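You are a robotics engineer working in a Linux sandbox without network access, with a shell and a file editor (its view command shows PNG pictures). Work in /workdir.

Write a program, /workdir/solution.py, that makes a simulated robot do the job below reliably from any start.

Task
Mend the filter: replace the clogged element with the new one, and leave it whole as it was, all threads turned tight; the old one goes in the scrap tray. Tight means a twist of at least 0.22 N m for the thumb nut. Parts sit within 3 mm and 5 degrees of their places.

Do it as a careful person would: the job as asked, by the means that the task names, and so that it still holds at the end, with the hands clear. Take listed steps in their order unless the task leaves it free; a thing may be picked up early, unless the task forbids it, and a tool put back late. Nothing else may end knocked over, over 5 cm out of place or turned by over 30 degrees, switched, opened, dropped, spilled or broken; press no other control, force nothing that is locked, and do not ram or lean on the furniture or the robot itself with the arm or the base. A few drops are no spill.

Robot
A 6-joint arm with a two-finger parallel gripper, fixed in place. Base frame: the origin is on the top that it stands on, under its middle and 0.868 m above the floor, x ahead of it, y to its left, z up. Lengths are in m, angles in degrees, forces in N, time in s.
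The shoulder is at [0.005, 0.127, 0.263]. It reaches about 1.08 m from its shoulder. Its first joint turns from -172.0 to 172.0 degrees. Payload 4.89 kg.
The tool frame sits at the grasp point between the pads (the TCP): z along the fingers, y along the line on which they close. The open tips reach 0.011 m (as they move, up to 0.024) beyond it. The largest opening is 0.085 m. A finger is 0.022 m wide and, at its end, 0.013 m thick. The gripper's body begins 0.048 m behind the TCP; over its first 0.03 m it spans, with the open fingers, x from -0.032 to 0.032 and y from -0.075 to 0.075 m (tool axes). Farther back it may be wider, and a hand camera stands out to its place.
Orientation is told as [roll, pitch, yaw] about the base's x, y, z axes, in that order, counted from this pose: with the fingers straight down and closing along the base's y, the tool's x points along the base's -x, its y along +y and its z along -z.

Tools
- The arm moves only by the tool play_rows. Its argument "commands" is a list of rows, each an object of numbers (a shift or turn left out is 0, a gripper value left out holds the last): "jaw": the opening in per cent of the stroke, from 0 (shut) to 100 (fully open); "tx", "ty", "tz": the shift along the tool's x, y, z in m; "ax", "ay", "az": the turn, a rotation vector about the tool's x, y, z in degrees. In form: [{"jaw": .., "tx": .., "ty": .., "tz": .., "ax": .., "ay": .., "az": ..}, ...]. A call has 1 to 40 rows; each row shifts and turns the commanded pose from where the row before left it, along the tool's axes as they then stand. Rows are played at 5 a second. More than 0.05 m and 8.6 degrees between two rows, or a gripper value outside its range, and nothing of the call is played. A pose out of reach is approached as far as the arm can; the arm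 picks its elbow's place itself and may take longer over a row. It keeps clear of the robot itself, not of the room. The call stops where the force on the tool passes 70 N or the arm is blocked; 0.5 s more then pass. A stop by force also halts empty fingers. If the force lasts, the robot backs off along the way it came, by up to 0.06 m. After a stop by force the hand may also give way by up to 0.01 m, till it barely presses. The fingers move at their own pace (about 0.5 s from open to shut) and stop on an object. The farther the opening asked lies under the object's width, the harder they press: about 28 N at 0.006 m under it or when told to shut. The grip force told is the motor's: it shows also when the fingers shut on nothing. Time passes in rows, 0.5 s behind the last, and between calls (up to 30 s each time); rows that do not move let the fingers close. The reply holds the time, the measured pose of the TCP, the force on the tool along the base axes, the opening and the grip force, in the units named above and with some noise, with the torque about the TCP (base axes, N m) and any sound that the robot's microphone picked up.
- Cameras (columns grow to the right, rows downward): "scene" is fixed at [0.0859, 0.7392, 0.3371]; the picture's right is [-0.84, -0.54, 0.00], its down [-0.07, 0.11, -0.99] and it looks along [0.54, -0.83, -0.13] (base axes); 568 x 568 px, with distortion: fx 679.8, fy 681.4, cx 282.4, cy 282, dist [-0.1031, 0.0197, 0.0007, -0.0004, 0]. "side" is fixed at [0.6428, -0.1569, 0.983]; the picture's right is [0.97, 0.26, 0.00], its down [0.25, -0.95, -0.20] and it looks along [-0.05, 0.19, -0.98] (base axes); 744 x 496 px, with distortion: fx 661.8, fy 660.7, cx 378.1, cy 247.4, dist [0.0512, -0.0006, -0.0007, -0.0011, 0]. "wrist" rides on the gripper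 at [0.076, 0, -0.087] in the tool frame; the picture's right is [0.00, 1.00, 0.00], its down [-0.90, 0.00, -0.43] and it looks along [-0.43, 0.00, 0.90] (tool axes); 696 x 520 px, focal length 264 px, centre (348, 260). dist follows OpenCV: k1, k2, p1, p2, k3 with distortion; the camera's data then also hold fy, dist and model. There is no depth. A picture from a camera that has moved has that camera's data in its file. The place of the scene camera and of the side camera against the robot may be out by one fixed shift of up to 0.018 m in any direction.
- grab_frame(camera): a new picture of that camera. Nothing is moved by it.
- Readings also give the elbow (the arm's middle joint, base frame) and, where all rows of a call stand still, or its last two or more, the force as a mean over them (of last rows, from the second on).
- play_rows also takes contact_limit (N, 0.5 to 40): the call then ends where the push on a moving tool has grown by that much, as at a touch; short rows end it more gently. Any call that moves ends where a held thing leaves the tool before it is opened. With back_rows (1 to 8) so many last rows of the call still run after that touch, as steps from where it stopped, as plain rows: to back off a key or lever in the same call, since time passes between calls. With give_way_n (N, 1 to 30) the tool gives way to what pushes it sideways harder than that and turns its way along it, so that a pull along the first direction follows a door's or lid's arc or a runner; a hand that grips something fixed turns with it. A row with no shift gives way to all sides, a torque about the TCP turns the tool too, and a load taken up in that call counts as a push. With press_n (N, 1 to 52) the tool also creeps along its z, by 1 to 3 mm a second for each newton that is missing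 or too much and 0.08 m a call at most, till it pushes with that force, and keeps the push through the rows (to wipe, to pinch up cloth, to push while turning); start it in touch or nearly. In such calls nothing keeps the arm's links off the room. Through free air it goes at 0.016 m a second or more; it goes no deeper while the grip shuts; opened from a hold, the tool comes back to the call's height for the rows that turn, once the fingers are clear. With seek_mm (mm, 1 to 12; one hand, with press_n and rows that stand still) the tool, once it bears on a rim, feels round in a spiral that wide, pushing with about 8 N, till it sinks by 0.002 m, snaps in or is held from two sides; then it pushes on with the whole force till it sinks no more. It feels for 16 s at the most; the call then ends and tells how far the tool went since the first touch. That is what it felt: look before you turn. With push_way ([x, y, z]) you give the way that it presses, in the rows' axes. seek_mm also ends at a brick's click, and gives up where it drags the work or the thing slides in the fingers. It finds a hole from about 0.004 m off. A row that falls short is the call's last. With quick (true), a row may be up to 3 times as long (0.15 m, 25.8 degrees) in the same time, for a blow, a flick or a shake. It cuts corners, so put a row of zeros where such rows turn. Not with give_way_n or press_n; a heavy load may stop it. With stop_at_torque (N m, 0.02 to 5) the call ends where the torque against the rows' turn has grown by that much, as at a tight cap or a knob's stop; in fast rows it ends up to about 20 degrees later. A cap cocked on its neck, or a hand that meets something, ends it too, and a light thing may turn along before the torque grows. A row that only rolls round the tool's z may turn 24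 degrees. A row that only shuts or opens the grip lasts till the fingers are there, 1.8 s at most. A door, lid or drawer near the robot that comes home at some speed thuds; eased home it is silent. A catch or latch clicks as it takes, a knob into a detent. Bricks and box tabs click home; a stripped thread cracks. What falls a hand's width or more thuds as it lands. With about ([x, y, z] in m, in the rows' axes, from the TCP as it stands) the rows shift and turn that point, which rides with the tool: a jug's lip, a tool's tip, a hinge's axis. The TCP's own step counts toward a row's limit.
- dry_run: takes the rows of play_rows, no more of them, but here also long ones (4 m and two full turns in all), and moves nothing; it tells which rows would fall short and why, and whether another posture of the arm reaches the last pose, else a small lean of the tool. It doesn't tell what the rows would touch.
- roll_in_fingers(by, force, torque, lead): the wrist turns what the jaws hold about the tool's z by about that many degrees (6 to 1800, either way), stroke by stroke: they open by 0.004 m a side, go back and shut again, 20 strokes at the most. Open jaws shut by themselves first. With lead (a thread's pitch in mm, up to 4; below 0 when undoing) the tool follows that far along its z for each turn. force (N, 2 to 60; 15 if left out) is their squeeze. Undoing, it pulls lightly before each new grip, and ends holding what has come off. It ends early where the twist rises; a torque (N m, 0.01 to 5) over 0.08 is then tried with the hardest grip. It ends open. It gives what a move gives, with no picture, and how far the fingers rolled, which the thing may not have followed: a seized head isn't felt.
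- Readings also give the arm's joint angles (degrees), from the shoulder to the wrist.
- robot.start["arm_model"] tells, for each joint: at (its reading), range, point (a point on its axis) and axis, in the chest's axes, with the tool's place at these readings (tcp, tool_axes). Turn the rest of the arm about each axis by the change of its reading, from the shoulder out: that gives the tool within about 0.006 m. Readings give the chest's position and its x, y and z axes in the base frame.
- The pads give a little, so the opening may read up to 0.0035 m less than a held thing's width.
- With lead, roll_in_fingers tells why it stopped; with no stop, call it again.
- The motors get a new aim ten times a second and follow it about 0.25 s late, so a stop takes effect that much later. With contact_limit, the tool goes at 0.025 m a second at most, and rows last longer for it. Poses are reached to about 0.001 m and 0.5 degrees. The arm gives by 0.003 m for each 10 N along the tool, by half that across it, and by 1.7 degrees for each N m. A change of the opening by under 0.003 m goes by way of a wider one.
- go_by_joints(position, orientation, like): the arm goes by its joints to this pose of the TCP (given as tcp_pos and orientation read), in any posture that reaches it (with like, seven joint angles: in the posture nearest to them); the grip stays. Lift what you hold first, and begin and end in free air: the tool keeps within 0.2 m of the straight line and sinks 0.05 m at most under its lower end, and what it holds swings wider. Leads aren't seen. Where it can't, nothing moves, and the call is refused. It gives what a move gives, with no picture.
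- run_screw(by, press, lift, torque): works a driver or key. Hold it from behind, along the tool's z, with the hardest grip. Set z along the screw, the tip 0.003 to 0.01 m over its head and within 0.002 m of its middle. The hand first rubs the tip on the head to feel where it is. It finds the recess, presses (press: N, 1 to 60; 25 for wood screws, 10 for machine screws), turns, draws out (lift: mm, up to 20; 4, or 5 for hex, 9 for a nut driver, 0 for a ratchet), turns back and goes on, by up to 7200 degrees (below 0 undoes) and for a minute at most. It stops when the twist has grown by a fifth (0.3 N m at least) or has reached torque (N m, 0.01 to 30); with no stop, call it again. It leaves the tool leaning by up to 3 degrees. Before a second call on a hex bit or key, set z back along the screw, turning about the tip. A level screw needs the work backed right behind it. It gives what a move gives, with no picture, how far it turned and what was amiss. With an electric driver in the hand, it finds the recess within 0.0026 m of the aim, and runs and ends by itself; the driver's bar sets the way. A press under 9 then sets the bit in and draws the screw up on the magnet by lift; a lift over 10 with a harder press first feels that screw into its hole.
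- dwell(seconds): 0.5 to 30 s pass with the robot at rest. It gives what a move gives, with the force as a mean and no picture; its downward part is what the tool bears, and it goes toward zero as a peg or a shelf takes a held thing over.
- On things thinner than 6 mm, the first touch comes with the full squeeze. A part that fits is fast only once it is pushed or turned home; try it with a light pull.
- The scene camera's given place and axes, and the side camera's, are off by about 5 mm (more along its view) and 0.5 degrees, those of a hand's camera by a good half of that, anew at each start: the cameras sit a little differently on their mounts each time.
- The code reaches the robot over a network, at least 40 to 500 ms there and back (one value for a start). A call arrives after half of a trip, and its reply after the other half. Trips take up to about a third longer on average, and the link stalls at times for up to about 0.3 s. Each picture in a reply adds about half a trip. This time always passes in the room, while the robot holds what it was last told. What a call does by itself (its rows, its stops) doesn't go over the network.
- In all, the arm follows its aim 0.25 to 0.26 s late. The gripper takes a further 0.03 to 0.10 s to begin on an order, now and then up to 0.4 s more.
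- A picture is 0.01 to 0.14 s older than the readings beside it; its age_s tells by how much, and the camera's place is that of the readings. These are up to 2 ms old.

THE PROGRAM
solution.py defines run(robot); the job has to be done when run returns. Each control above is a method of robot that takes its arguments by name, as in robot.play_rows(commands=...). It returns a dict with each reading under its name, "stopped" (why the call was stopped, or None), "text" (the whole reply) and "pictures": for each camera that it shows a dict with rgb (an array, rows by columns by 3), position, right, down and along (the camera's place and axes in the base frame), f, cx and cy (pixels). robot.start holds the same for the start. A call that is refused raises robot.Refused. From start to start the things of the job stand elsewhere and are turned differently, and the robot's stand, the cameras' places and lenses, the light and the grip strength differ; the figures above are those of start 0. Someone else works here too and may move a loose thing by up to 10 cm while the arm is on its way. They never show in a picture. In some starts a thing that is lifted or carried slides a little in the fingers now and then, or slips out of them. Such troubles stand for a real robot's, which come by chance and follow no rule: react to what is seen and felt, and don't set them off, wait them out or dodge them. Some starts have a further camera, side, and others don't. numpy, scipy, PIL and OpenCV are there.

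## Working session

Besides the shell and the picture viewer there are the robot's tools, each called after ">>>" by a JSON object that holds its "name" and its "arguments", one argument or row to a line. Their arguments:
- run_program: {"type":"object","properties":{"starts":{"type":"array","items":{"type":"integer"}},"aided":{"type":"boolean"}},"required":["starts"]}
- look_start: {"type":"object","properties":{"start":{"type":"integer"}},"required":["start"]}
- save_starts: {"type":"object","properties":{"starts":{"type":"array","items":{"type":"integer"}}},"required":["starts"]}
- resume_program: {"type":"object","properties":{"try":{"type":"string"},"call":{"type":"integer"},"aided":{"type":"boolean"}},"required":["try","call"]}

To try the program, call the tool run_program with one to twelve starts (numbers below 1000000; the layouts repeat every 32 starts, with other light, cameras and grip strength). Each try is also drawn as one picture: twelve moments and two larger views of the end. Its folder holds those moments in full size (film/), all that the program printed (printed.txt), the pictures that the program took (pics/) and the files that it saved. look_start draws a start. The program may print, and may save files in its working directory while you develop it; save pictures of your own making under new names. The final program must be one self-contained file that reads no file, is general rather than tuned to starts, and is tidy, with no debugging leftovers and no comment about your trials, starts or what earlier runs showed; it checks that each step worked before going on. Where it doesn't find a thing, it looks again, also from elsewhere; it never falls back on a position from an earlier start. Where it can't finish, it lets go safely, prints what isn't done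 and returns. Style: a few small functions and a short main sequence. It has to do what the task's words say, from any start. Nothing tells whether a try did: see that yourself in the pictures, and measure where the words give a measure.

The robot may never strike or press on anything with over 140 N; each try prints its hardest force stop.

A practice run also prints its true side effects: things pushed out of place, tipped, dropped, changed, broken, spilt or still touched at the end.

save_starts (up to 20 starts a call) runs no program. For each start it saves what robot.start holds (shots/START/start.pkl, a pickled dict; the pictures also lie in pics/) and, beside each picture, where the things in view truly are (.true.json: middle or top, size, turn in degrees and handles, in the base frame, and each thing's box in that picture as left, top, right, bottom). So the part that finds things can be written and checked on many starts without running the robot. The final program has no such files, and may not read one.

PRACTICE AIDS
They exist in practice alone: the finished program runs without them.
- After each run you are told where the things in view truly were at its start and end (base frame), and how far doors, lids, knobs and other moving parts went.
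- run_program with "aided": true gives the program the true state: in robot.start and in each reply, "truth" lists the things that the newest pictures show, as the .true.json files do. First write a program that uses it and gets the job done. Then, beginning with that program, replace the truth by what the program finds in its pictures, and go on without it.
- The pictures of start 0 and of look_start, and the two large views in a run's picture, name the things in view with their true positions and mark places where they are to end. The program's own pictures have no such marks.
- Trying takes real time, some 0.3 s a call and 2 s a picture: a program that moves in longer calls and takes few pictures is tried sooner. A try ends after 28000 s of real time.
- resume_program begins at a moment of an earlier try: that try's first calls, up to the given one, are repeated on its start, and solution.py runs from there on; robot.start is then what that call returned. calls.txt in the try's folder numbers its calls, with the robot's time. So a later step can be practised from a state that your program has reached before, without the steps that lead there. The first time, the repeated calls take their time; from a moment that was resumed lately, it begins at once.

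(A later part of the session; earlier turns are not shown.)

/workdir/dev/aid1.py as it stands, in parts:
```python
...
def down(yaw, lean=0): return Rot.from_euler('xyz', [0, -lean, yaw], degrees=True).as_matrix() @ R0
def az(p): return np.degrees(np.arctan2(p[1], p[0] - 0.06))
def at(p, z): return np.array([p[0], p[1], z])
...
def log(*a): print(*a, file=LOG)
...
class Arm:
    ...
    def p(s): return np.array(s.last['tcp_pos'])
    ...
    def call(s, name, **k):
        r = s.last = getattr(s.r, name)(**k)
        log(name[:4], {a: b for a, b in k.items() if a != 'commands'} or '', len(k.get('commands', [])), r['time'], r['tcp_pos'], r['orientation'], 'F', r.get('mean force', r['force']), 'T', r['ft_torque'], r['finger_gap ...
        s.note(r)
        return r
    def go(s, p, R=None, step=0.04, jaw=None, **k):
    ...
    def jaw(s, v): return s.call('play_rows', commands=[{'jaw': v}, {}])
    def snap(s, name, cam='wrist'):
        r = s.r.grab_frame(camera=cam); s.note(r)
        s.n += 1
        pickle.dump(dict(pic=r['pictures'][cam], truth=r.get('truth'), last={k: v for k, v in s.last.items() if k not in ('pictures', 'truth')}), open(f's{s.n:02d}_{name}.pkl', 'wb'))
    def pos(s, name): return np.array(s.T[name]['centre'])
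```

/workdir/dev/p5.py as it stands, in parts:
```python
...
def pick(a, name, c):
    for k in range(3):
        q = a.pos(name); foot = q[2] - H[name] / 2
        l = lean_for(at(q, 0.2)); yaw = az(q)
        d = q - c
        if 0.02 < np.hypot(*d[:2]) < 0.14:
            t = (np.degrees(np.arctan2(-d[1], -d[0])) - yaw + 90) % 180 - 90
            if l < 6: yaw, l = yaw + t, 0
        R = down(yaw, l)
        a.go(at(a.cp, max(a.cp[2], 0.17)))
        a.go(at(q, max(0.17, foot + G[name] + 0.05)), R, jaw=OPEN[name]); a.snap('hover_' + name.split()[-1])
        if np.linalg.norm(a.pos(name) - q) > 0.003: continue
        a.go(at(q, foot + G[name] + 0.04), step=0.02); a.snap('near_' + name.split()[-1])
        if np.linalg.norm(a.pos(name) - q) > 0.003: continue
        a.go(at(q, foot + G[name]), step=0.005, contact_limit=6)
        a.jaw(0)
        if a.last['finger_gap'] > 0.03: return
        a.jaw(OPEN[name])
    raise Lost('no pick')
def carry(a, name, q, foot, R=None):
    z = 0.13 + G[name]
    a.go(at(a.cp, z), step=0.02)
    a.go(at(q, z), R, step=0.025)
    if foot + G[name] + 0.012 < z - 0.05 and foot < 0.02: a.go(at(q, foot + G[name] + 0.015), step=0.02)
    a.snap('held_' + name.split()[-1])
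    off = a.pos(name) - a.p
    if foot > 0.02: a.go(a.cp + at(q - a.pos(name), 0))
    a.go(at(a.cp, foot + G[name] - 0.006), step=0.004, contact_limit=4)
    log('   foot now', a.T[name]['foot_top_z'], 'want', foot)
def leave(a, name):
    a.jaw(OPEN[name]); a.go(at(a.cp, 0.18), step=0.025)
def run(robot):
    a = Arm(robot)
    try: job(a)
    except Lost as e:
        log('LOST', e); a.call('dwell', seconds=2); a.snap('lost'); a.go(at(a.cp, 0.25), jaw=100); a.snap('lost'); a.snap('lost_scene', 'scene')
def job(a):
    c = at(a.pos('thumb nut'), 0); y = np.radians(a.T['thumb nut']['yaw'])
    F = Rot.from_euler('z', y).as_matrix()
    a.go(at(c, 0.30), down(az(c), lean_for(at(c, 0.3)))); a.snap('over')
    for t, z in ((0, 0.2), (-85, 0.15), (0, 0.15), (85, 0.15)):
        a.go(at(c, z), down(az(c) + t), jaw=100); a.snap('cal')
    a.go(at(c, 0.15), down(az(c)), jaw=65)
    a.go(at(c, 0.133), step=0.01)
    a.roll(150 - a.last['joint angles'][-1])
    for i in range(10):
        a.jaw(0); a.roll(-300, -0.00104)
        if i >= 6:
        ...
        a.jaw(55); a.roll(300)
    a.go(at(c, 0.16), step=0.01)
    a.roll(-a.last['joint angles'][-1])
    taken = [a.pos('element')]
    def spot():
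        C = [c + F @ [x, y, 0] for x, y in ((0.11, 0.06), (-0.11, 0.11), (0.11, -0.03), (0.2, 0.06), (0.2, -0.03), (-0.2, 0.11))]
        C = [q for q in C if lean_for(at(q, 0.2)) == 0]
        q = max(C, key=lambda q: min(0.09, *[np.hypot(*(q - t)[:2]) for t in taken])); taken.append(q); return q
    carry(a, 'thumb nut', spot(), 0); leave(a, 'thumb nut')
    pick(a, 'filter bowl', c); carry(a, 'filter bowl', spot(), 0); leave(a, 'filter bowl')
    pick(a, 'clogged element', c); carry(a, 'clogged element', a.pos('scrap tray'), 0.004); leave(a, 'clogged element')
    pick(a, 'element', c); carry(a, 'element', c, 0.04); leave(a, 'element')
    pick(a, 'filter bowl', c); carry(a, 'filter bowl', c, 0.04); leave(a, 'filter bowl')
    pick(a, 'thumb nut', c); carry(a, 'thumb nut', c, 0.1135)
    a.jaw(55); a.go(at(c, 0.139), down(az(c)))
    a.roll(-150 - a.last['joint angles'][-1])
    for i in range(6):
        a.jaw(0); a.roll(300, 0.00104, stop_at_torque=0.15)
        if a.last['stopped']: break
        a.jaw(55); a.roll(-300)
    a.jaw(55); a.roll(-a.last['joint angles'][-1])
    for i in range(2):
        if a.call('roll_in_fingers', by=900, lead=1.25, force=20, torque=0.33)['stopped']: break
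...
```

>>> {"name": "run_program", "arguments": {
  "starts": [11],
  "aided": true
}}

```text
start 11: the program crashed; ended at 38 s after 19 calls; force stops 0; side effects: none; picture: runs/009_start11/film.png
truly, at the start (base frame, m): element middle [0.857, -0.071, 0.027], turned -176.0 degrees; filter bowl middle [0.8, 0.015, 0.073], turned 0.0 degrees; thumb nut middle [0.8, 0.015, 0.116], turned 0.0 degrees; clogged element middle [0.8, 0.015, 0.067], turned 0.0 degrees; scrap tray top [0.63, 0.01, 0.004], turned 0.0 degrees; black plate middle [0.41, 0.25, 0.008], turned -2.0 degrees; infeed tray middle [0.41, 0.25, 0.007], turned 0.0 degrees; black plate middle [0.484, 0.25, 0.008], turned 0.0 degrees; black plate middle [0.335, 0.25, 0.008], turned 1.0 degrees; engraved plate middle [0.615, 0.25, 0.008], turned 1.0 degrees; buffer tray middle [0.48, 0.44, 0.007], turned 0.0 degrees; outfeed tray middle [0.69, 0.25, 0.007], turned 0.0 degrees; scrap tray middle [0.63, 0.01, 0.011], turned 0.0 degrees
truly, at the end (base frame, m): element middle [0.857, -0.071, 0.027], turned -176.0 degrees; filter bowl middle [0.8, 0.015, 0.073], turned 0.0 degrees; thumb nut middle [0.8, 0.015, 0.116], turned 0.0 degrees; clogged element middle [0.8, 0.015, 0.067], turned 0.0 degrees; scrap tray top [0.63, 0.01, 0.004], turned 0.0 degrees; scrap tray middle [0.63, 0.01, 0.011], turned 0.0 degrees; engraved plate middle [0.615, 0.25, 0.008], turned 1.0 degrees; outfeed tray middle [0.69, 0.25, 0.007], turned 0.0 degrees; black plate middle [0.484, 0.25, 0.008], turned 0.0 degrees; chip brush middle [0.845, 0.275, 0.008], turned 90.0 degrees; black plate middle [0.41, 0.25, 0.008], turned -2.0 degrees; infeed tray middle [0.41, 0.25, 0.007], turned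 0.0 degrees
Traceback (most recent call last):
  File "solution.py", line 78, in run
    a.go(p0 + (np.array([0.8, 0.015, 0.3]) - p0) * i / 11)
    ~~~~^^^^^^^^^^^^^^^^^^^^^^^^^^^^^^^^^^^^^^^^^^^^^^^^^^
  File "solution.py", line 54, in go
    if 'changed by as much' not in s.last['stopped']: s.sync(); raise Lost(s.last['stopped'])
                                                                ^^^^^^^^^^^^^^^^^^^^^^^^^^^^^
<run_path>.Lost: stopped in row 1: the arm was blocked; the commanded pose is now the measured one
```

```bash
cd /workdir; cut -c1-220 runs/009_start11/log.txt
```

```text
play  11 3.1 [0.6386, 0.0846, 0.3039] [0.3, 0.5, 0.4] F [-0.7, -0.7, 0.4] T [0.0, 0.03, -0.01] 0.0849 0.1 [-5.0, 13.7, 0.0, 95.5, 108.8, 89.7, -5.6]   stopped in row 8: the arm was blocked (upper arm on something outside
LOST stopped in row 8: the arm was blocked (upper arm on something outside); the commanded pose is now the measured one
play  13 7.1 [0.4194, 0.2044, 0.3062] [0.0, -0.2, 0.2] F [0.0, 0.2, -0.1] T [0.0, 0.02, 0.0] 0.0849 0.1 [10.8, -10.7, 0.0, 120.4, 109.9, 90.0, 10.8]   
play  22 11.5 [0.6259, 0.0898, 0.3048] [0.3, 0.0, 0.6] F [0.9, 0.0, -0.3] T [-0.01, -0.05, -0.02] 0.0849 0.1 [-4.5, 12.0, 0.0, 97.6, 109.6, 89.8, -5.1]   stopped in row 14: the arm was blocked; the commanded pose is now 
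LOST stopped in row 14: the arm was blocked; the commanded pose is now the measured one
play  12 15.3 [0.419, 0.2055, 0.3064] [0.0, -0.2, 0.1] F [-0.5, 0.3, 0.4] T [-0.02, -0.04, -0.01] 0.0849 0.1 [10.8, -10.6, 0.0, 120.3, 109.9, 90.0, 10.8]   
play  11 18.4 [0.6269, 0.0889, 0.3051] [-0.1, -0.1, 0.0] F [0.3, 0.3, 0.7] T [0.01, 0.04, -0.02] 0.0849 0.0 [-4.6, 12.0, 0.0, 97.6, 109.6, 90.1, -4.6]   stopped in row 8: the arm was blocked; the commanded pose is now th
LOST stopped in row 8: the arm was blocked; the commanded pose is now the measured one
play  12 22.2 [0.419, 0.2041, 0.3089] [-0.2, -0.2, 0.0] F [-0.5, 0.7, -0.6] T [0.03, -0.03, -0.03] 0.0849 0.0 [10.9, -10.7, 0.0, 120.1, 109.5, 90.2, 10.9]   
play  15 25.8 [0.6354, 0.0866, 0.3068] [0.1, -0.1, 0.6] F [0.2, -0.3, -1.3] T [-0.04, -0.02, -0.01] 0.0849 0.1 [-4.8, 13.1, 0.0, 95.9, 109.1, 90.0, -5.5]   stopped in row 10: the arm was blocked; the commanded pose is no
LOST stopped in row 10: the arm was blocked; the commanded pose is now the measured one
play  13 29.8 [0.4199, 0.2025, 0.3089] [-0.2, -0.3, 0.2] F [0.8, -0.1, 0.3] T [0.03, -0.02, 0.0] 0.0849 0.0 [10.6, -10.7, 0.0, 120.2, 109.7, 90.2, 10.5]   
play  1 30.9 [0.4562, 0.1869, 0.3077] [0.1, -0.1, 0.2] F [-0.3, -0.8, 0.3] T [0.02, 0.0, -0.01] 0.0849 0.0 [7.4, -7.0, 0.0, 117.2, 110.3, 90.0, 7.3]   
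play  1 32.0 [0.4895, 0.1695, 0.3074] [0.1, -0.1, 0.1] F [0.6, 0.8, 0.6] T [0.0, 0.03, 0.01] 0.0849 0.0 [4.7, -3.4, 0.0, 113.9, 110.6, 90.0, 4.5]   
play  1 33.1 [0.5251, 0.1541, 0.3063] [0.1, -0.1, 0.1] F [0.0, -0.1, -0.1] T [-0.01, 0.06, -0.04] 0.0849 0.1 [2.4, 0.6, 0.0, 110.3, 110.9, 90.0, 2.3]   
play  1 34.2 [0.5585, 0.1362, 0.3045] [0.1, -0.1, 0.2] F [0.6, 0.1, 0.4] T [0.01, 0.06, -0.02] 0.0849 0.1 [0.3, 4.5, 0.0, 106.5, 111.0, 90.0, 0.2]   
play  1 35.2 [0.5915, 0.1202, 0.3038] [0.1, -0.1, 0.2] F [0.4, 0.4, 0.1] T [0.02, -0.02, 0.0] 0.0849 0.1 [-1.6, 8.2, 0.0, 102.3, 110.7, 90.0, -1.8]   
play  1 36.3 [0.6265, 0.1014, 0.3028] [0.1, 0.0, 0.2] F [0.8, -0.1, 0.3] T [-0.01, -0.01, -0.02] 0.0849 0.0 [-3.3, 12.4, 0.0, 97.5, 109.9, 90.0, -3.4]   
play  1 37.6 [0.6422, 0.091, 0.3047] [0.0, -0.2, 0.1] F [-1.1, -0.3, 1.0] T [0.02, -0.02, 0.01] 0.0849 0.2 [-4.1, 14.2, 0.0, 95.1, 109.4, 90.1, -4.3]   stopped in row 1: the arm was blocked; the commanded pose is now the
```

```bash
cd /workdir; python3 - <<'E'
import pickle,cv2,numpy as np
a=pickle.load(open('shots/13/start.pkl','rb'))['pictures']; b=pickle.load(open('shots/15/start.pkl','rb'))['pictures']; c=pickle.load(open('shots/16/start.pkl','rb'))['pictures']
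def draw(p):
    im=p['rgb'][...,::-1].copy()
    R=np.array([p['right'],p['down'],p['along']])
    def pr(P):
        q=R@(np.array(P)-p['position'])
        if q[2]<0.05: return None
        K=np.array([[p['f'],0,p['cx']],[0,p.get('fy',p['f']),p['cy']],[0,0,1]])
        return tuple(np.clip(cv2.projectPoints(q[None],np.zeros(3),np.zeros(3),K,p.get('dist',np.zeros(5)))[0][0,0],-5000,5000).astype(int))
    for x in np.arange(-0.1,0.55,0.1):
        for y in np.arange(-0.1,0.55,0.1):
            u=pr([x,y,0])
            if u: cv2.circle(im,u,2,(0,0,255),-1); cv2.putText(im,f'{x*10:.0f},{y*10:.0f}',u,0,0.35,(0,255,255),1)
    return cv2.copyMakeBorder(im,0,max(0,760-im.shape[0]),0,max(0,900-im.shape[1]),0)[:760,:900]
cv2.imwrite('pics/m.png',np.vstack([np.hstack([draw(a['side']),draw(b['side'])]),np.hstack([draw(a['scene']),draw(c['scene'])])]))
E
```

```text
(no output)
```

View /workdir/pics/m.png

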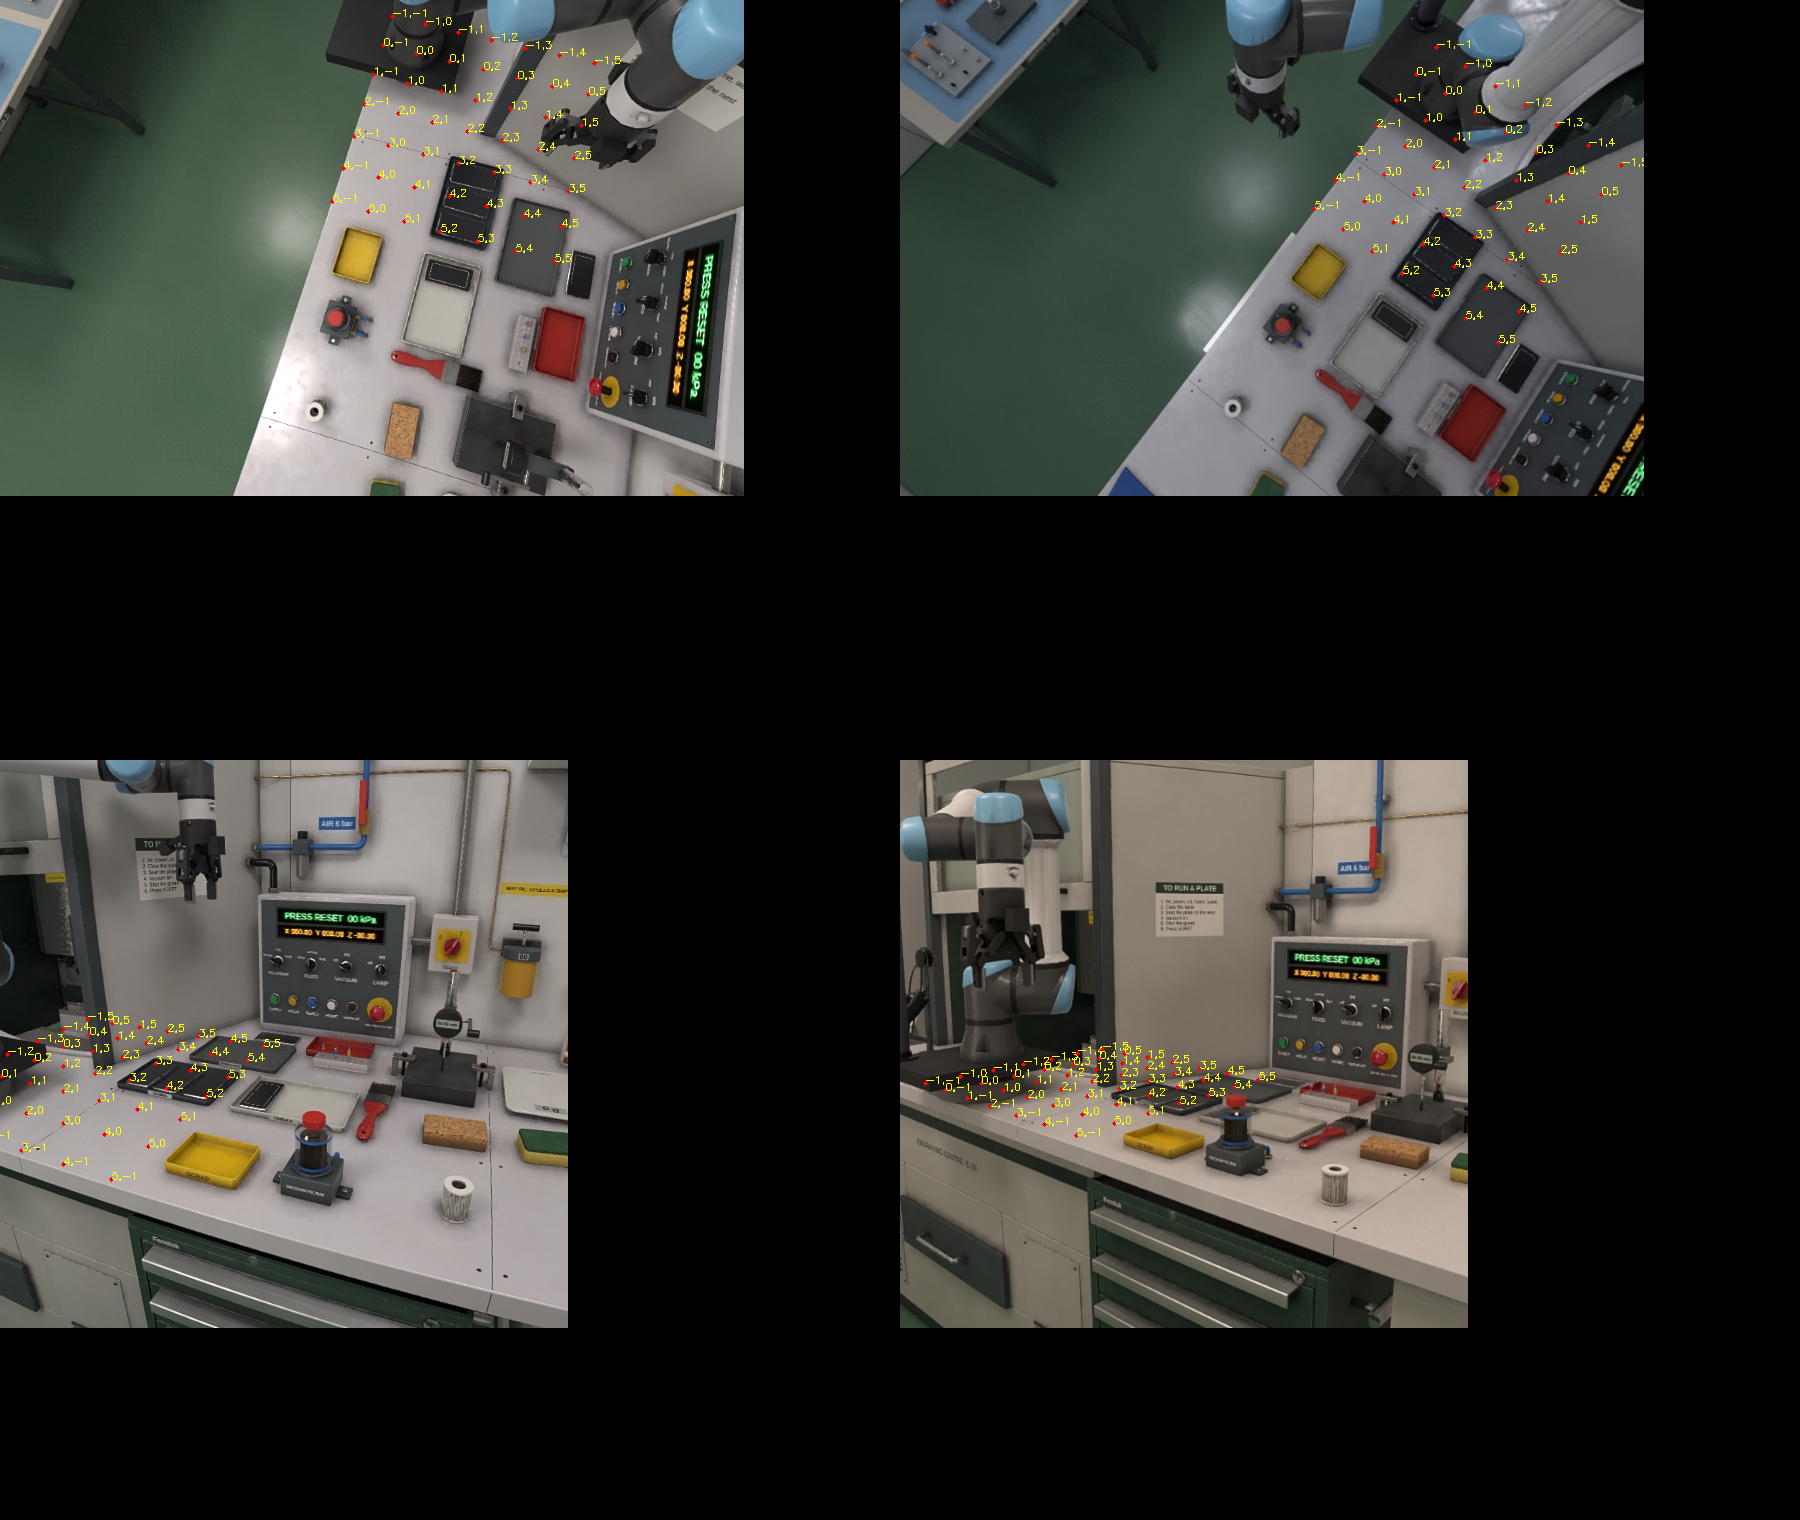

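```bash
cd /workdir; python3 - <<'E'
s=open('dev/p5.py').read()
s=s.replace("""    a.go(at(c, 0.30), down""","""    r0 = np.hypot(a.p[0] - 0.06, a.p[1]); a0 = az(a.p); n = int(abs(az(c) - a0) / 15) + 1
    for i in range(1, n + 1):
        b = a0 + (az(c) - a0) * i / n
        a.go([0.06 + r0 * np.cos(np.radians(b)), r0 * np.sin(np.radians(b)), 0.33], down(b))
    a.snap('swung')
    a.go(at(c, 0.30), down""")
s=s.replace("""    a.jaw(55); a.go(at(c, 0.139), down(az(c)))""","""    a.jaw(55); a.snap('end'); return
    a.go(at(c, 0.139), down(az(c)))""")
s=s.replace("""def run(robot):""","""def move(a, name, c, q, foot):
    for k in range(3):
        try:
            if a.last['grip_force'] < 5 or a.last['finger_gap'] < 0.01: pick(a, name, c)
            log('   GRIPPED', name, np.round(a.R.T @ (a.pos(name) - a.p) * 1000, 1))
            carry(a, name, q, foot); leave(a, name); return
        except Lost as e:
            log('LOST', name, e); a.call('dwell', seconds=2); a.snap('lost'); a.go(at(a.cp, 0.22), jaw=100); a.snap('lost'); a.snap('lost_scene', 'scene')
            log('   NOW', a.T[name])
            if a.T[name]['tilt'] > 10: raise
def run(robot):""")
s=s.replace("carry(a, 'thumb nut', spot(), 0); leave(a, 'thumb nut')","move(a, 'thumb nut', c, spot(), 0)")
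s=s.replace("pick(a, 'filter bowl', c); carry(a, 'filter bowl', spot(), 0); leave(a, 'filter bowl')","move(a, 'filter bowl', c, spot(), 0)")
s=s.replace("pick(a, 'clogged element', c); carry(a, 'clogged element', a.pos('scrap tray'), 0.004); leave(a, 'clogged element')","move(a, 'clogged element', c, a.pos('scrap tray'), 0.004)")
s=s.replace("pick(a, 'element', c); carry(a, 'element', c, 0.04); leave(a, 'element')","move(a, 'element', c, c, 0.04)")
s=s.replace("pick(a, 'filter bowl', c); carry(a, 'filter bowl', c, 0.04); leave(a, 'filter bowl')","move(a, 'filter bowl', c, c, 0.04)")
s=s.replace("pick(a, 'thumb nut', c); carry(a, 'thumb nut', c, 0.1135)","move(a, 'thumb nut', c, c, 0.1135); return")
s=s.replace("    off = a.pos(name) - a.p\n","    log('   ARRIVED', name, np.round(a.R.T @ (a.pos(name) - a.p) * 1000, 1), 'tilt', a.T[name]['tilt'])\n")
s=s.replace("        if np.linalg.norm(a.pos(name) - q) > 0.003: continue\n","        if np.linalg.norm(a.pos(name) - q) > 0.003: log('   SHIFTED', name, a.pos(name) - q); continue\n")
s=s.replace("    a = Arm(robot)\n","    a = Arm(robot); log('CAMS', list(robot.start['pictures']))\n")
open('dev/p5.py','w').write(s)
E
cat dev/aid1.py dev/p5.py > solution.py
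```

```text
(no output)
```

>>> {"name": "run_program", "arguments": {
  "starts": [34,35,39,43,45,47,48,49,50,52,54,62],
  "aided": true
}}

```text
start 34: the program ran to its end; ended at 257 s after 140 calls; force stops 0; side effects: none; picture: runs/010_start34/film.png
truly, at the start (base frame, m): element middle [0.437, 0.003, 0.027], turned -120.0 degrees; filter bowl middle [0.65, 0.035, 0.073], turned -180.0 degrees; thumb nut middle [0.65, 0.035, 0.116], turned -180.0 degrees; clogged element middle [0.65, 0.035, 0.067], turned -180.0 degrees; scrap tray top [0.82, 0.04, 0.004], turned -180.0 degrees; sanding block middle [0.45, -0.18, 0.015], turned -176.0 degrees; chip brush middle [0.605, -0.225, 0.008], turned -90.0 degrees; gauge lift lever middle [0.442, -0.371, 0.148], turned to -0.0 degrees (shut 0.0, open 50.0)
truly, at the end (base frame, m): element middle [0.65, 0.035, 0.067], turned -119.0 degrees; filter bowl middle [0.65, 0.036, 0.073], turned -174.0 degrees; thumb nut middle [0.65, 0.035, 0.124], turned -91.0 degrees; clogged element middle [0.82, 0.041, 0.031], turned -179.0 degrees; scrap tray top [0.82, 0.04, 0.004], turned -180.0 degrees; scrap tray middle [0.82, 0.04, 0.011], turned -180.0 degrees; outfeed tray middle [0.76, -0.2, 0.007], turned 180.0 degrees; chip brush middle [0.605, -0.225, 0.008], turned -90.0 degrees; sanding block middle [0.45, -0.18, 0.015], turned -176.0 degrees; engraved plate middle [0.835, -0.2, 0.008], turned -179.0 degrees; top tool cabinet drawer middle [0.665, 0.009, -0.169], slid to 0.0 (shut 0.0, open 0.375); black plate middle [0.966, -0.2, 0.008], turned -179.0 degrees; second tool cabinet drawer middle [0.665, 0.009, -0.268], slid to 0.0 (shut 0.0, open 0.375)
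truly, parts that move: gauge lift lever turns from 0 (shut) to 50 (open) degrees: -0 at the start, -0 to -0 on the way, -0 at the end; top tool cabinet drawer slides from 0 (shut) to 375 (open) mm: 0 at the start, 0 to 0 on the way, 0 at the end; second tool cabinet drawer slides from 0 (shut) to 375 (open) mm: 0 at the start, 0 to 0 on the way, 0 at the end; gauge plunger slides from 0 (shut) to 26 (open) mm: -0 at the start, -0 to -0 on the way, -0 at the end; third tool cabinet drawer slides from 0 (shut) to 375 (open) mm: 0 at the start, 0 to 0 on the way, 0 at the end; bench scale tare button slides from 0 (shut) to 2 (open) mm: -0 at the start, -0 to -0 on the way, -0 at the end

start 35: the program ran to its end; ended at 217 s after 133 calls; force stops 0; side effects: none; picture: runs/010_start35/film.png
truly, at the start (base frame, m): element middle [0.468, 0.005, 0.027], turned -130.0 degrees; filter bowl middle [0.6, -0.015, 0.073], turned -180.0 degrees; thumb nut middle [0.6, -0.015, 0.116], turned -180.0 degrees; clogged element middle [0.6, -0.015, 0.067], turned -180.0 degrees; scrap tray top [0.77, -0.01, 0.004], turned -180.0 degrees; gauge lift lever middle [0.392, -0.421, 0.148], turned to -0.0 degrees (shut 0.0, open 50.0); sanding block middle [0.4, -0.23, 0.015], turned -176.0 degrees; chip brush middle [0.555, -0.275, 0.008], turned -90.0 degrees; gauge plunger middle [0.44, -0.44, 0.069], slid to -0.0 (shut 0.0, open 0.026); sponge middle [0.24, -0.23, 0.016]; outfeed tray middle [0.71, -0.25, 0.007], turned 180.0 degrees
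truly, at the end (base frame, m): element middle [0.599, -0.015, 0.067], turned -119.0 degrees; filter bowl middle [0.6, -0.015, 0.073], turned 179.0 degrees; thumb nut middle [0.6, -0.015, 0.124], turned -88.0 degrees; clogged element middle [0.769, -0.011, 0.031], turned 179.0 degrees; scrap tray top [0.77, -0.01, 0.004], turned -180.0 degrees; scrap tray middle [0.77, -0.01, 0.011], turned -180.0 degrees; outfeed tray middle [0.71, -0.25, 0.007], turned 180.0 degrees; chip brush middle [0.555, -0.275, 0.008], turned -90.0 degrees; sanding block middle [0.4, -0.23, 0.015], turned -176.0 degrees; engraved plate middle [0.785, -0.25, 0.008], turned -179.0 degrees; top tool cabinet drawer middle [0.615, -0.041, -0.169], slid to 0.0 (shut 0.0, open 0.375); black plate middle [0.916, -0.25, 0.008], turned -179.0 degrees; second tool cabinet drawer middle [0.615, -0.041, -0.268], slid to 0.0 (shut 0.0, open 0.375)
truly, parts that move: gauge lift lever turns from 0 (shut) to 50 (open) degrees: -0 at the start, -0 to -0 on the way, -0 at the end; gauge plunger slides from 0 (shut) to 26 (open) mm: -0 at the start, -0 to -0 on the way, -0 at the end; top tool cabinet drawer slides from 0 (shut) to 375 (open) mm: 0 at the start, 0 to 0 on the way, 0 at the end; second tool cabinet drawer slides from 0 (shut) to 375 (open) mm: 0 at the start, 0 to 0 on the way, 0 at the end

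start 39: the program ran to its end; ended at 215 s after 127 calls; force stops 0; side effects: none; picture: runs/010_start39/film.png
truly, at the start (base frame, m): element middle [0.399, -0.474, 0.027], turned 158.0 degrees; filter bowl middle [0.555, -0.506, 0.073], turned 135.0 degrees; thumb nut middle [0.555, -0.506, 0.116], turned 135.0 degrees; clogged element middle [0.555, -0.506, 0.067], turned 135.0 degrees; scrap tray top [0.679, -0.622, 0.004], turned 135.0 degrees; sanding block middle [0.262, -0.516, 0.015], turned 139.0 degrees
truly, at the end (base frame, m): element middle [0.555, -0.506, 0.067], turned 160.0 degrees; filter bowl middle [0.556, -0.506, 0.073], turned 135.0 degrees; thumb nut middle [0.555, -0.506, 0.124], turned -132.0 degrees; clogged element middle [0.681, -0.622, 0.031], turned 135.0 degrees; scrap tray top [0.679, -0.622, 0.004], turned 135.0 degrees; scrap tray middle [0.679, -0.622, 0.011], turned 135.0 degrees; outfeed tray middle [0.467, -0.75, 0.007], turned 135.0 degrees; chip brush middle [0.339, -0.658, 0.008], turned -135.0 degrees; sanding block middle [0.262, -0.516, 0.015], turned 139.0 degrees; engraved plate middle [0.52, -0.803, 0.008], turned 136.0 degrees; top tool cabinet drawer middle [0.547, -0.535, -0.169], slid to 0.0 (shut 0.0, open 0.375); black plate middle [0.612, -0.895, 0.008], turned 135.0 degrees; second tool cabinet drawer middle [0.547, -0.535, -0.268], slid to 0.0 (shut 0.0, open 0.375); sponge middle [0.148, -0.403, 0.016]
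truly, parts that move: top tool cabinet drawer slides from 0 (shut) to 375 (open) mm: 0 at the start, 0 to 0 on the way, 0 at the end; second tool cabinet drawer slides from 0 (shut) to 375 (open) mm: 0 at the start, 0 to 0 on the way, 0 at the end; gauge lift lever turns from 0 (shut) to 50 (open) degrees: -0 at the start, -0 to -0 on the way, -0 at the end; third tool cabinet drawer slides from 0 (shut) to 375 (open) mm: 0 at the start, 0 to 0 on the way, 0 at the end; gauge plunger slides from 0 (shut) to 26 (open) mm: -0 at the start, -0 to -0 on the way, -0 at the end; bench scale tare button slides from 0 (shut) to 2 (open) mm: -0 at the start, -0 to -0 on the way, -0 at the end

start 43: the program ran to its end; ended at 140 s after 91 calls; force stops 0; side effects: none; picture: runs/010_start43/film.png
truly, at the start (base frame, m): element middle [0.857, -0.071, 0.027], turned -176.0 degrees; filter bowl middle [0.8, 0.015, 0.073], turned 0.0 degrees; thumb nut middle [0.8, 0.015, 0.116], turned 0.0 degrees; clogged element middle [0.8, 0.015, 0.067], turned 0.0 degrees; scrap tray top [0.63, 0.01, 0.004], turned 0.0 degrees; scrap tray middle [0.63, 0.01, 0.011], turned 0.0 degrees
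truly, at the end (base frame, m): element middle [0.857, -0.071, 0.027], turned -176.0 degrees; filter bowl middle [0.691, 0.126, 0.033], turned 0.0 degrees; thumb nut middle [0.91, 0.076, 0.011], turned 90.0 degrees; clogged element middle [0.723, 0.012, 0.025], turned 62.0 degrees; scrap tray top [0.63, 0.01, 0.004], turned 0.0 degrees; scrap tray middle [0.63, 0.01, 0.011], turned 0.0 degrees; engraved plate middle [0.615, 0.25, 0.008], turned 1.0 degrees; outfeed tray middle [0.69, 0.25, 0.007], turned 0.0 degrees; black plate middle [0.484, 0.25, 0.008], turned 0.0 degrees; black plate middle [0.41, 0.25, 0.008], turned -2.0 degrees; infeed tray middle [0.41, 0.25, 0.007], turned 0.0 degrees; chip brush middle [0.845, 0.275, 0.008], turned 90.0 degrees; top tool cabinet drawer middle [0.785, 0.041, -0.169], slid to 0.0 (shut 0.0, open 0.375)
truly, parts that move: top tool cabinet drawer slides from 0 (shut) to 375 (open) mm: 0 at the start, 0 to 0 on the way, 0 at the end; gauge lift lever turns from 0 (shut) to 50 (open) degrees: -0 at the start, -0 to -0 on the way, -0 at the end; gauge plunger slides from 0 (shut) to 26 (open) mm: -0 at the start, -0 to -0 on the way, -0 at the end

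start 45: the program ran to its end; ended at 110 s after 66 calls; force stops 0; side effects: filter knob on the floor; picture: runs/010_start45/film.png
truly, at the start (base frame, m): element middle [1.011, 0.025, 0.027], turned -153.0 degrees; filter bowl middle [0.8, 0.015, 0.073], turned 0.0 degrees; thumb nut middle [0.8, 0.015, 0.116], turned 0.0 degrees; clogged element middle [0.8, 0.015, 0.067], turned 0.0 degrees; scrap tray top [0.63, 0.01, 0.004], turned 0.0 degrees
truly, at the end (base frame, m): element middle [1.011, 0.025, 0.027], turned -153.0 degrees; filter bowl middle [0.8, 0.015, 0.073], turned 0.0 degrees; thumb nut middle [0.875, -0.036, -0.857], turned 122.0 degrees; clogged element middle [0.8, 0.015, 0.067], turned 0.0 degrees; scrap tray top [0.63, 0.01, 0.004], turned 0.0 degrees; sanding block middle [1.0, 0.23, 0.015], turned 4.0 degrees; chip brush middle [0.845, 0.275, 0.008], turned 90.0 degrees; outfeed tray middle [0.69, 0.25, 0.007], turned 0.0 degrees; gauge lift lever middle [1.008, 0.421, 0.148], turned to -0.0 degrees (shut 0.0, open 50.0); sponge middle [1.16, 0.23, 0.016]; scrap tray middle [0.63, 0.01, 0.011], turned 0.0 degrees; gauge plunger middle [0.96, 0.44, 0.069], slid to -0.0 (shut 0.0, open 0.026); engraved plate middle [0.615, 0.25, 0.008], turned 1.0 degrees; top tool cabinet drawer middle [0.785, 0.041, -0.169], slid to 0.0 (shut 0.0, open 0.375)
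truly, parts that move: top tool cabinet drawer slides from 0 (shut) to 375 (open) mm: 0 at the start, 0 to 0 on the way, 0 at the end; second tool cabinet drawer slides from 0 (shut) to 375 (open) mm: 0 at the start, 0 to 0 on the way, 0 at the end; gauge lift lever turns from 0 (shut) to 50 (open) degrees: -0 at the start, -0 to -0 on the way, -0 at the end; gauge plunger slides from 0 (shut) to 26 (open) mm: -0 at the start, -0 to -0 on the way, -0 at the end

start 47: the program ran to its end; ended at 11 s after 8 calls; force stops 0; side effects: none; picture: runs/010_start47/film.png
truly, at the start (base frame, m): element middle [1.037, 0.039, 0.027], turned 107.0 degrees; filter bowl middle [0.8, 0.015, 0.073], turned 0.0 degrees; thumb nut middle [0.8, 0.015, 0.116], turned 0.0 degrees; clogged element middle [0.8, 0.015, 0.067], turned 0.0 degrees; scrap tray top [0.63, 0.01, 0.004], turned 0.0 degrees; black plate middle [0.41, 0.25, 0.008], turned -2.0 degrees; infeed tray middle [0.41, 0.25, 0.007], turned 0.0 degrees; black plate middle [0.484, 0.25, 0.008], turned 0.0 degrees; black plate middle [0.335, 0.25, 0.008], turned 1.0 degrees; engraved plate middle [0.615, 0.25, 0.008], turned 1.0 degrees; buffer tray middle [0.48, 0.44, 0.007], turned 0.0 degrees; outfeed tray middle [0.69, 0.25, 0.007], turned 0.0 degrees; engraving bit middle [0.682, 0.46, 0.032], turned 0.0 degrees
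truly, at the end (base frame, m): element middle [1.037, 0.039, 0.027], turned 107.0 degrees; filter bowl middle [0.8, 0.015, 0.073], turned 0.0 degrees; thumb nut middle [0.8, 0.015, 0.116], turned 0.0 degrees; clogged element middle [0.8, 0.015, 0.067], turned 0.0 degrees; scrap tray top [0.63, 0.01, 0.004], turned 0.0 degrees; scrap tray middle [0.63, 0.01, 0.011], turned 0.0 degrees; black plate middle [0.484, 0.25, 0.008], turned 0.0 degrees; black plate middle [0.41, 0.25, 0.008], turned -2.0 degrees; infeed tray middle [0.41, 0.25, 0.007], turned 0.0 degrees; engraved plate middle [0.615, 0.25, 0.008], turned 1.0 degrees; black plate middle [0.335, 0.25, 0.008], turned 1.0 degrees; outfeed tray middle [0.69, 0.25, 0.007], turned 0.0 degrees

start 48: the program ran to its end; ended at 206 s after 128 calls; force stops 0; side effects: none; picture: runs/010_start48/film.png
truly, at the start (base frame, m): element middle [1.01, -0.006, 0.027], turned -109.0 degrees; filter bowl middle [0.8, 0.015, 0.073], turned 0.0 degrees; thumb nut middle [0.8, 0.015, 0.116], turned 0.0 degrees; clogged element middle [0.8, 0.015, 0.067], turned 0.0 degrees; scrap tray top [0.63, 0.01, 0.004], turned 0.0 degrees; black plate middle [0.484, 0.25, 0.008], turned 1.0 degrees; black plate middle [0.41, 0.25, 0.008], turned -2.0 degrees; infeed tray middle [0.41, 0.25, 0.007], turned 0.0 degrees; engraved plate middle [0.615, 0.25, 0.008], turned 1.0 degrees; black plate middle [0.335, 0.25, 0.008], turned 1.0 degrees; outfeed tray middle [0.69, 0.25, 0.007], turned 0.0 degrees; buffer tray middle [0.48, 0.44, 0.007], turned 0.0 degrees; scrap tray middle [0.63, 0.01, 0.011], turned 0.0 degrees; engraving bit middle [0.682, 0.46, 0.032], turned 0.0 degrees; engraving bit middle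 [0.714, 0.46, 0.032], turned 0.0 degrees
truly, at the end (base frame, m): element middle [0.8, 0.015, 0.067], turned -108.0 degrees; filter bowl middle [0.8, 0.016, 0.073], turned 1.0 degrees; thumb nut middle [0.8, 0.015, 0.124], turned 90.0 degrees; clogged element middle [0.63, 0.011, 0.031], turned 1.0 degrees; scrap tray top [0.63, 0.01, 0.004], turned 0.0 degrees; scrap tray middle [0.63, 0.01, 0.011], turned 0.0 degrees; outfeed tray middle [0.69, 0.25, 0.007], turned 0.0 degrees; chip brush middle [0.845, 0.275, 0.008], turned 90.0 degrees; sanding block middle [1.0, 0.23, 0.015], turned 4.0 degrees; engraved plate middle [0.615, 0.25, 0.008], turned 1.0 degrees; top tool cabinet drawer middle [0.785, 0.041, -0.169], slid to 0.0 (shut 0.0, open 0.375); black plate middle [0.484, 0.25, 0.008], turned 1.0 degrees; sponge middle [1.16, 0.23, 0.016]; second tool cabinet drawer middle [0.785, 0.041, -0.268], slid to 0.0 (shut 0.0, open 0.375)
truly, parts that move: top tool cabinet drawer slides from 0 (shut) to 375 (open) mm: 0 at the start, 0 to 0 on the way, 0 at the end; second tool cabinet drawer slides from 0 (shut) to 375 (open) mm: 0 at the start, 0 to 0 on the way, 0 at the end; gauge lift lever turns from 0 (shut) to 50 (open) degrees: -0 at the start, -0 to -0 on the way, -0 at the end; gauge plunger slides from 0 (shut) to 26 (open) mm: -0 at the start, -0 to -0 on the way, -0 at the end; bench scale tare button slides from 0 (shut) to 2 (open) mm: -0 at the start, -0 to -0 on the way, -0 at the end

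start 49: the program ran to its end; ended at 213 s after 129 calls; force stops 0; side effects: none; picture: runs/010_start49/film.png
truly, at the start (base frame, m): element middle [0.916, 0.119, 0.027], turned 162.0 degrees; filter bowl middle [0.8, 0.015, 0.073], turned 0.0 degrees; thumb nut middle [0.8, 0.015, 0.116], turned 0.0 degrees; clogged element middle [0.8, 0.015, 0.067], turned 0.0 degrees; scrap tray top [0.63, 0.01, 0.004], turned 0.0 degrees; black plate middle [0.484, 0.25, 0.008], turned 0.0 degrees; black plate middle [0.41, 0.25, 0.008], turned -2.0 degrees; infeed tray middle [0.41, 0.25, 0.007], turned 0.0 degrees; engraved plate middle [0.615, 0.25, 0.008], turned 1.0 degrees; buffer tray middle [0.48, 0.44, 0.007], turned 0.0 degrees; black plate middle [0.335, 0.25, 0.008], turned 1.0 degrees
truly, at the end (base frame, m): element middle [0.8, 0.015, 0.067], turned 162.0 degrees; filter bowl middle [0.799, 0.015, 0.073], turned 1.0 degrees; thumb nut middle [0.8, 0.015, 0.124], turned 90.0 degrees; clogged element middle [0.629, 0.011, 0.031], turned 0.0 degrees; scrap tray top [0.63, 0.01, 0.004], turned 0.0 degrees; scrap tray middle [0.63, 0.01, 0.011], turned 0.0 degrees; outfeed tray middle [0.69, 0.25, 0.007], turned 0.0 degrees; chip brush middle [0.845, 0.275, 0.008], turned 90.0 degrees; sanding block middle [1.0, 0.23, 0.015], turned 4.0 degrees; engraved plate middle [0.615, 0.25, 0.008], turned 1.0 degrees; top tool cabinet drawer middle [0.785, 0.041, -0.169], slid to 0.0 (shut 0.0, open 0.375); black plate middle [0.484, 0.25, 0.008], turned 0.0 degrees
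truly, parts that move: top tool cabinet drawer slides from 0 (shut) to 375 (open) mm: 0 at the start, 0 to 0 on the way, 0 at the end; gauge lift lever turns from 0 (shut) to 50 (open) degrees: -0 at the start, -0 to -0 on the way, -0 at the end; gauge plunger slides from 0 (shut) to 26 (open) mm: -0 at the start, -0 to -0 on the way, -0 at the end

start 50: the program ran to its end; ended at 209 s after 142 calls; force stops 0; side effects: none; picture: runs/010_start50/film.png
truly, at the start (base frame, m): element middle [0.737, -0.075, 0.027], turned -176.0 degrees; filter bowl middle [0.8, 0.015, 0.073], turned 0.0 degrees; thumb nut middle [0.8, 0.015, 0.116], turned 0.0 degrees; clogged element middle [0.8, 0.015, 0.067], turned 0.0 degrees; scrap tray top [0.63, 0.01, 0.004], turned 0.0 degrees; black plate middle [0.41, 0.25, 0.008], turned -2.0 degrees; black plate middle [0.484, 0.25, 0.008], turned 1.0 degrees; infeed tray middle [0.41, 0.25, 0.007], turned 0.0 degrees; buffer tray middle [0.48, 0.44, 0.007], turned 0.0 degrees; black plate middle [0.335, 0.25, 0.008], turned 1.0 degrees; engraved plate middle [0.615, 0.25, 0.008], turned 1.0 degrees; engraving bit middle [0.682, 0.46, 0.032], turned 0.0 degrees; miscut plate middle [0.52, 0.572, 0.004], turned 91.0 degrees
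truly, at the end (base frame, m): element middle [0.8, 0.015, 0.067], turned -170.0 degrees; filter bowl middle [0.8, 0.015, 0.073], turned 5.0 degrees; thumb nut middle [0.8, 0.015, 0.124], turned 97.0 degrees; clogged element middle [0.629, 0.009, 0.031], turned 0.0 degrees; scrap tray top [0.63, 0.01, 0.004], turned 0.0 degrees; scrap tray middle [0.63, 0.01, 0.011], turned 0.0 degrees; outfeed tray middle [0.69, 0.25, 0.007], turned 0.0 degrees; chip brush middle [0.845, 0.275, 0.008], turned 90.0 degrees; sanding block middle [1.0, 0.23, 0.015], turned 4.0 degrees; engraved plate middle [0.615, 0.25, 0.008], turned 1.0 degrees; top tool cabinet drawer middle [0.785, 0.041, -0.169], slid to 0.0 (shut 0.0, open 0.375); black plate middle [0.484, 0.25, 0.008], turned 1.0 degrees; sponge middle [1.16, 0.23, 0.016]
truly, parts that move: top tool cabinet drawer slides from 0 (shut) to 375 (open) mm: 0 at the start, 0 to 0 on the way, 0 at the end; gauge lift lever turns from 0 (shut) to 50 (open) degrees: -0 at the start, -0 to -0 on the way, -0 at the end; gauge plunger slides from 0 (shut) to 26 (open) mm: -0 at the start, -0 to -0 on the way, -0 at the end; second tool cabinet drawer slides from 0 (shut) to 375 (open) mm: 0 at the start, 0 to 0 on the way, 0 at the end; third tool cabinet drawer slides from 0 (shut) to 375 (open) mm: 0 at the start, 0 to 0 on the way, 0 at the end

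start 52: the program ran to its end; ended at 222 s after 129 calls; force stops 0; side effects: none; picture: runs/010_start52/film.png
truly, at the start (base frame, m): element middle [0.321, -0.494, 0.027], turned -118.0 degrees; filter bowl middle [0.414, -0.435, 0.073], turned 135.0 degrees; thumb nut middle [0.414, -0.435, 0.116], turned 135.0 degrees; clogged element middle [0.414, -0.435, 0.067], turned 135.0 degrees; scrap tray top [0.537, -0.552, 0.004], turned 135.0 degrees
truly, at the end (base frame, m): element middle [0.414, -0.434, 0.067], turned -117.0 degrees; filter bowl middle [0.414, -0.434, 0.073], turned 135.0 degrees; thumb nut middle [0.414, -0.435, 0.124], turned -133.0 degrees; clogged element middle [0.536, -0.55, 0.031], turned 135.0 degrees; scrap tray top [0.537, -0.552, 0.004], turned 135.0 degrees; scrap tray middle [0.537, -0.552, 0.011], turned 135.0 degrees; outfeed tray middle [0.325, -0.679, 0.007], turned 135.0 degrees; chip brush middle [0.198, -0.587, 0.008], turned -135.0 degrees; sanding block middle [0.12, -0.445, 0.015], turned 139.0 degrees; engraved plate middle [0.378, -0.732, 0.008], turned 136.0 degrees; top tool cabinet drawer middle [0.406, -0.464, -0.169], slid to 0.0 (shut 0.0, open 0.375); black plate middle [0.471, -0.824, 0.008], turned 135.0 degrees; second tool cabinet drawer middle [0.406, -0.464, -0.268], slid to 0.0 (shut 0.0, open 0.375)
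truly, parts that move: top tool cabinet drawer slides from 0 (shut) to 375 (open) mm: 0 at the start, 0 to 0 on the way, 0 at the end; second tool cabinet drawer slides from 0 (shut) to 375 (open) mm: 0 at the start, 0 to 0 on the way, 0 at the end; gauge lift lever turns from 0 (shut) to 50 (open) degrees: -0 at the start, -0 to -0 on the way, -0 at the end; gauge plunger slides from 0 (shut) to 26 (open) mm: -0 at the start, -0 to -0 on the way, -0 at the end; third tool cabinet drawer slides from 0 (shut) to 375 (open) mm: 0 at the start, 0 to 0 on the way, 0 at the end

start 54: the program ran to its end; ended at 232 s after 132 calls; force stops 0; side effects: none; picture: runs/010_start54/film.png
truly, at the start (base frame, m): element middle [1.011, 0.081, 0.027], turned -11.0 degrees; filter bowl middle [0.8, 0.015, 0.073], turned 0.0 degrees; thumb nut middle [0.8, 0.015, 0.116], turned 0.0 degrees; clogged element middle [0.8, 0.015, 0.067], turned 0.0 degrees; scrap tray top [0.63, 0.01, 0.004], turned 0.0 degrees; scrap tray middle [0.63, 0.01, 0.011], turned 0.0 degrees; engraved plate middle [0.615, 0.25, 0.008], turned 1.0 degrees; black plate middle [0.484, 0.25, 0.008], turned 1.0 degrees
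truly, at the end (base frame, m): element middle [0.8, 0.015, 0.067], turned -9.0 degrees; filter bowl middle [0.8, 0.015, 0.073], turned -1.0 degrees; thumb nut middle [0.943, 0.032, 0.017], turned 70.0 degrees; clogged element middle [0.633, 0.01, 0.031], turned 0.0 degrees; scrap tray top [0.63, 0.01, 0.004], turned 0.0 degrees; scrap tray middle [0.63, 0.01, 0.011], turned 0.0 degrees; outfeed tray middle [0.69, 0.25, 0.007], turned 0.0 degrees; chip brush middle [0.845, 0.275, 0.008], turned 90.0 degrees; sanding block middle [1.0, 0.23, 0.015], turned 4.0 degrees; engraved plate middle [0.615, 0.25, 0.008], turned 1.0 degrees; top tool cabinet drawer middle [0.785, 0.041, -0.169], slid to 0.0 (shut 0.0, open 0.375)
truly, parts that move: top tool cabinet drawer slides from 0 (shut) to 375 (open) mm: 0 at the start, 0 to 0 on the way, 0 at the end; second tool cabinet drawer slides from 0 (shut) to 375 (open) mm: 0 at the start, 0 to 0 on the way, 0 at the end; gauge lift lever turns from 0 (shut) to 50 (open) degrees: -0 at the start, -0 to -0 on the way, -0 at the end; gauge plunger slides from 0 (shut) to 26 (open) mm: -0 at the start, -0 to -0 on the way, -0 at the end; third tool cabinet drawer slides from 0 (shut) to 375 (open) mm: 0 at the start, 0 to 0 on the way, 0 at the end; bench scale tare button slides from 0 (shut) to 2 (open) mm: -0 at the start, -0 to -0 on the way, -0 at the end

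start 62: the program ran to its end; ended at 220 s after 132 calls; force stops 0; side effects: none; picture: runs/010_start62/film.png
truly, at the start (base frame, m): element middle [0.049, 0.436, 0.027], turned 114.0 degrees; filter bowl middle [0.015, 0.7, 0.073], turned -90.0 degrees; thumb nut middle [0.015, 0.7, 0.116], turned -90.0 degrees; clogged element middle [0.015, 0.7, 0.067], turned -90.0 degrees; scrap tray top [0.01, 0.87, 0.004], turned -90.0 degrees; gauge lift lever middle [0.421, 0.492, 0.148], turned to -0.0 degrees (shut 0.0, open 50.0); sanding block middle [0.23, 0.5, 0.015], turned -86.0 degrees; gauge plunger middle [0.44, 0.54, 0.069], slid to -0.0 (shut 0.0, open 0.026); chip brush middle [0.275, 0.655, 0.008], turned 0.0 degrees; sponge middle [0.23, 0.34, 0.016]
truly, at the end (base frame, m): element middle [0.015, 0.7, 0.067], turned 123.0 degrees; filter bowl middle [0.135, 0.894, 0.027], turned 52.0 degrees; thumb nut middle [0.075, 0.59, 0.011], turned -3.0 degrees; clogged element middle [0.011, 0.871, 0.031], turned -88.0 degrees; scrap tray top [0.01, 0.87, 0.004], turned -90.0 degrees; scrap tray middle [0.01, 0.87, 0.011], turned -90.0 degrees; outfeed tray middle [0.25, 0.81, 0.007], turned -90.0 degrees; engraved plate middle [0.25, 0.885, 0.008], turned -89.0 degrees; chip brush middle [0.275, 0.655, 0.008], turned 0.0 degrees; black plate middle [0.25, 1.016, 0.008], turned -90.0 degrees; black plate middle [0.25, 1.09, 0.008], turned -92.0 degrees; infeed tray middle [0.25, 1.09, 0.007], turned -90.0 degrees; engraving bit middle [0.46, 0.818, 0.032], turned -90.0 degrees; engraving bit middle [0.46, 0.786, 0.032], turned -90.0 degrees; sanding block middle [0.23, 0.5, 0.015], turned -86.0 degrees; engraving bit middle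 [0.46, 0.754, 0.032], turned -90.0 degrees
truly, parts that move: gauge lift lever turns from 0 (shut) to 50 (open) degrees: -0 at the start, -0 to -0 on the way, -0 at the end; gauge plunger slides from 0 (shut) to 26 (open) mm: -0 at the start, -0 to -0 on the way, -0 at the end; top tool cabinet drawer slides from 0 (shut) to 375 (open) mm: 0 at the start, 0 to 0 on the way, 0 at the end; second tool cabinet drawer slides from 0 (shut) to 375 (open) mm: 0 at the start, 0 to 0 on the way, 0 at the end; third tool cabinet drawer slides from 0 (shut) to 375 (open) mm: 0 at the start, 0 to 0 on the way, 0 at the end
```

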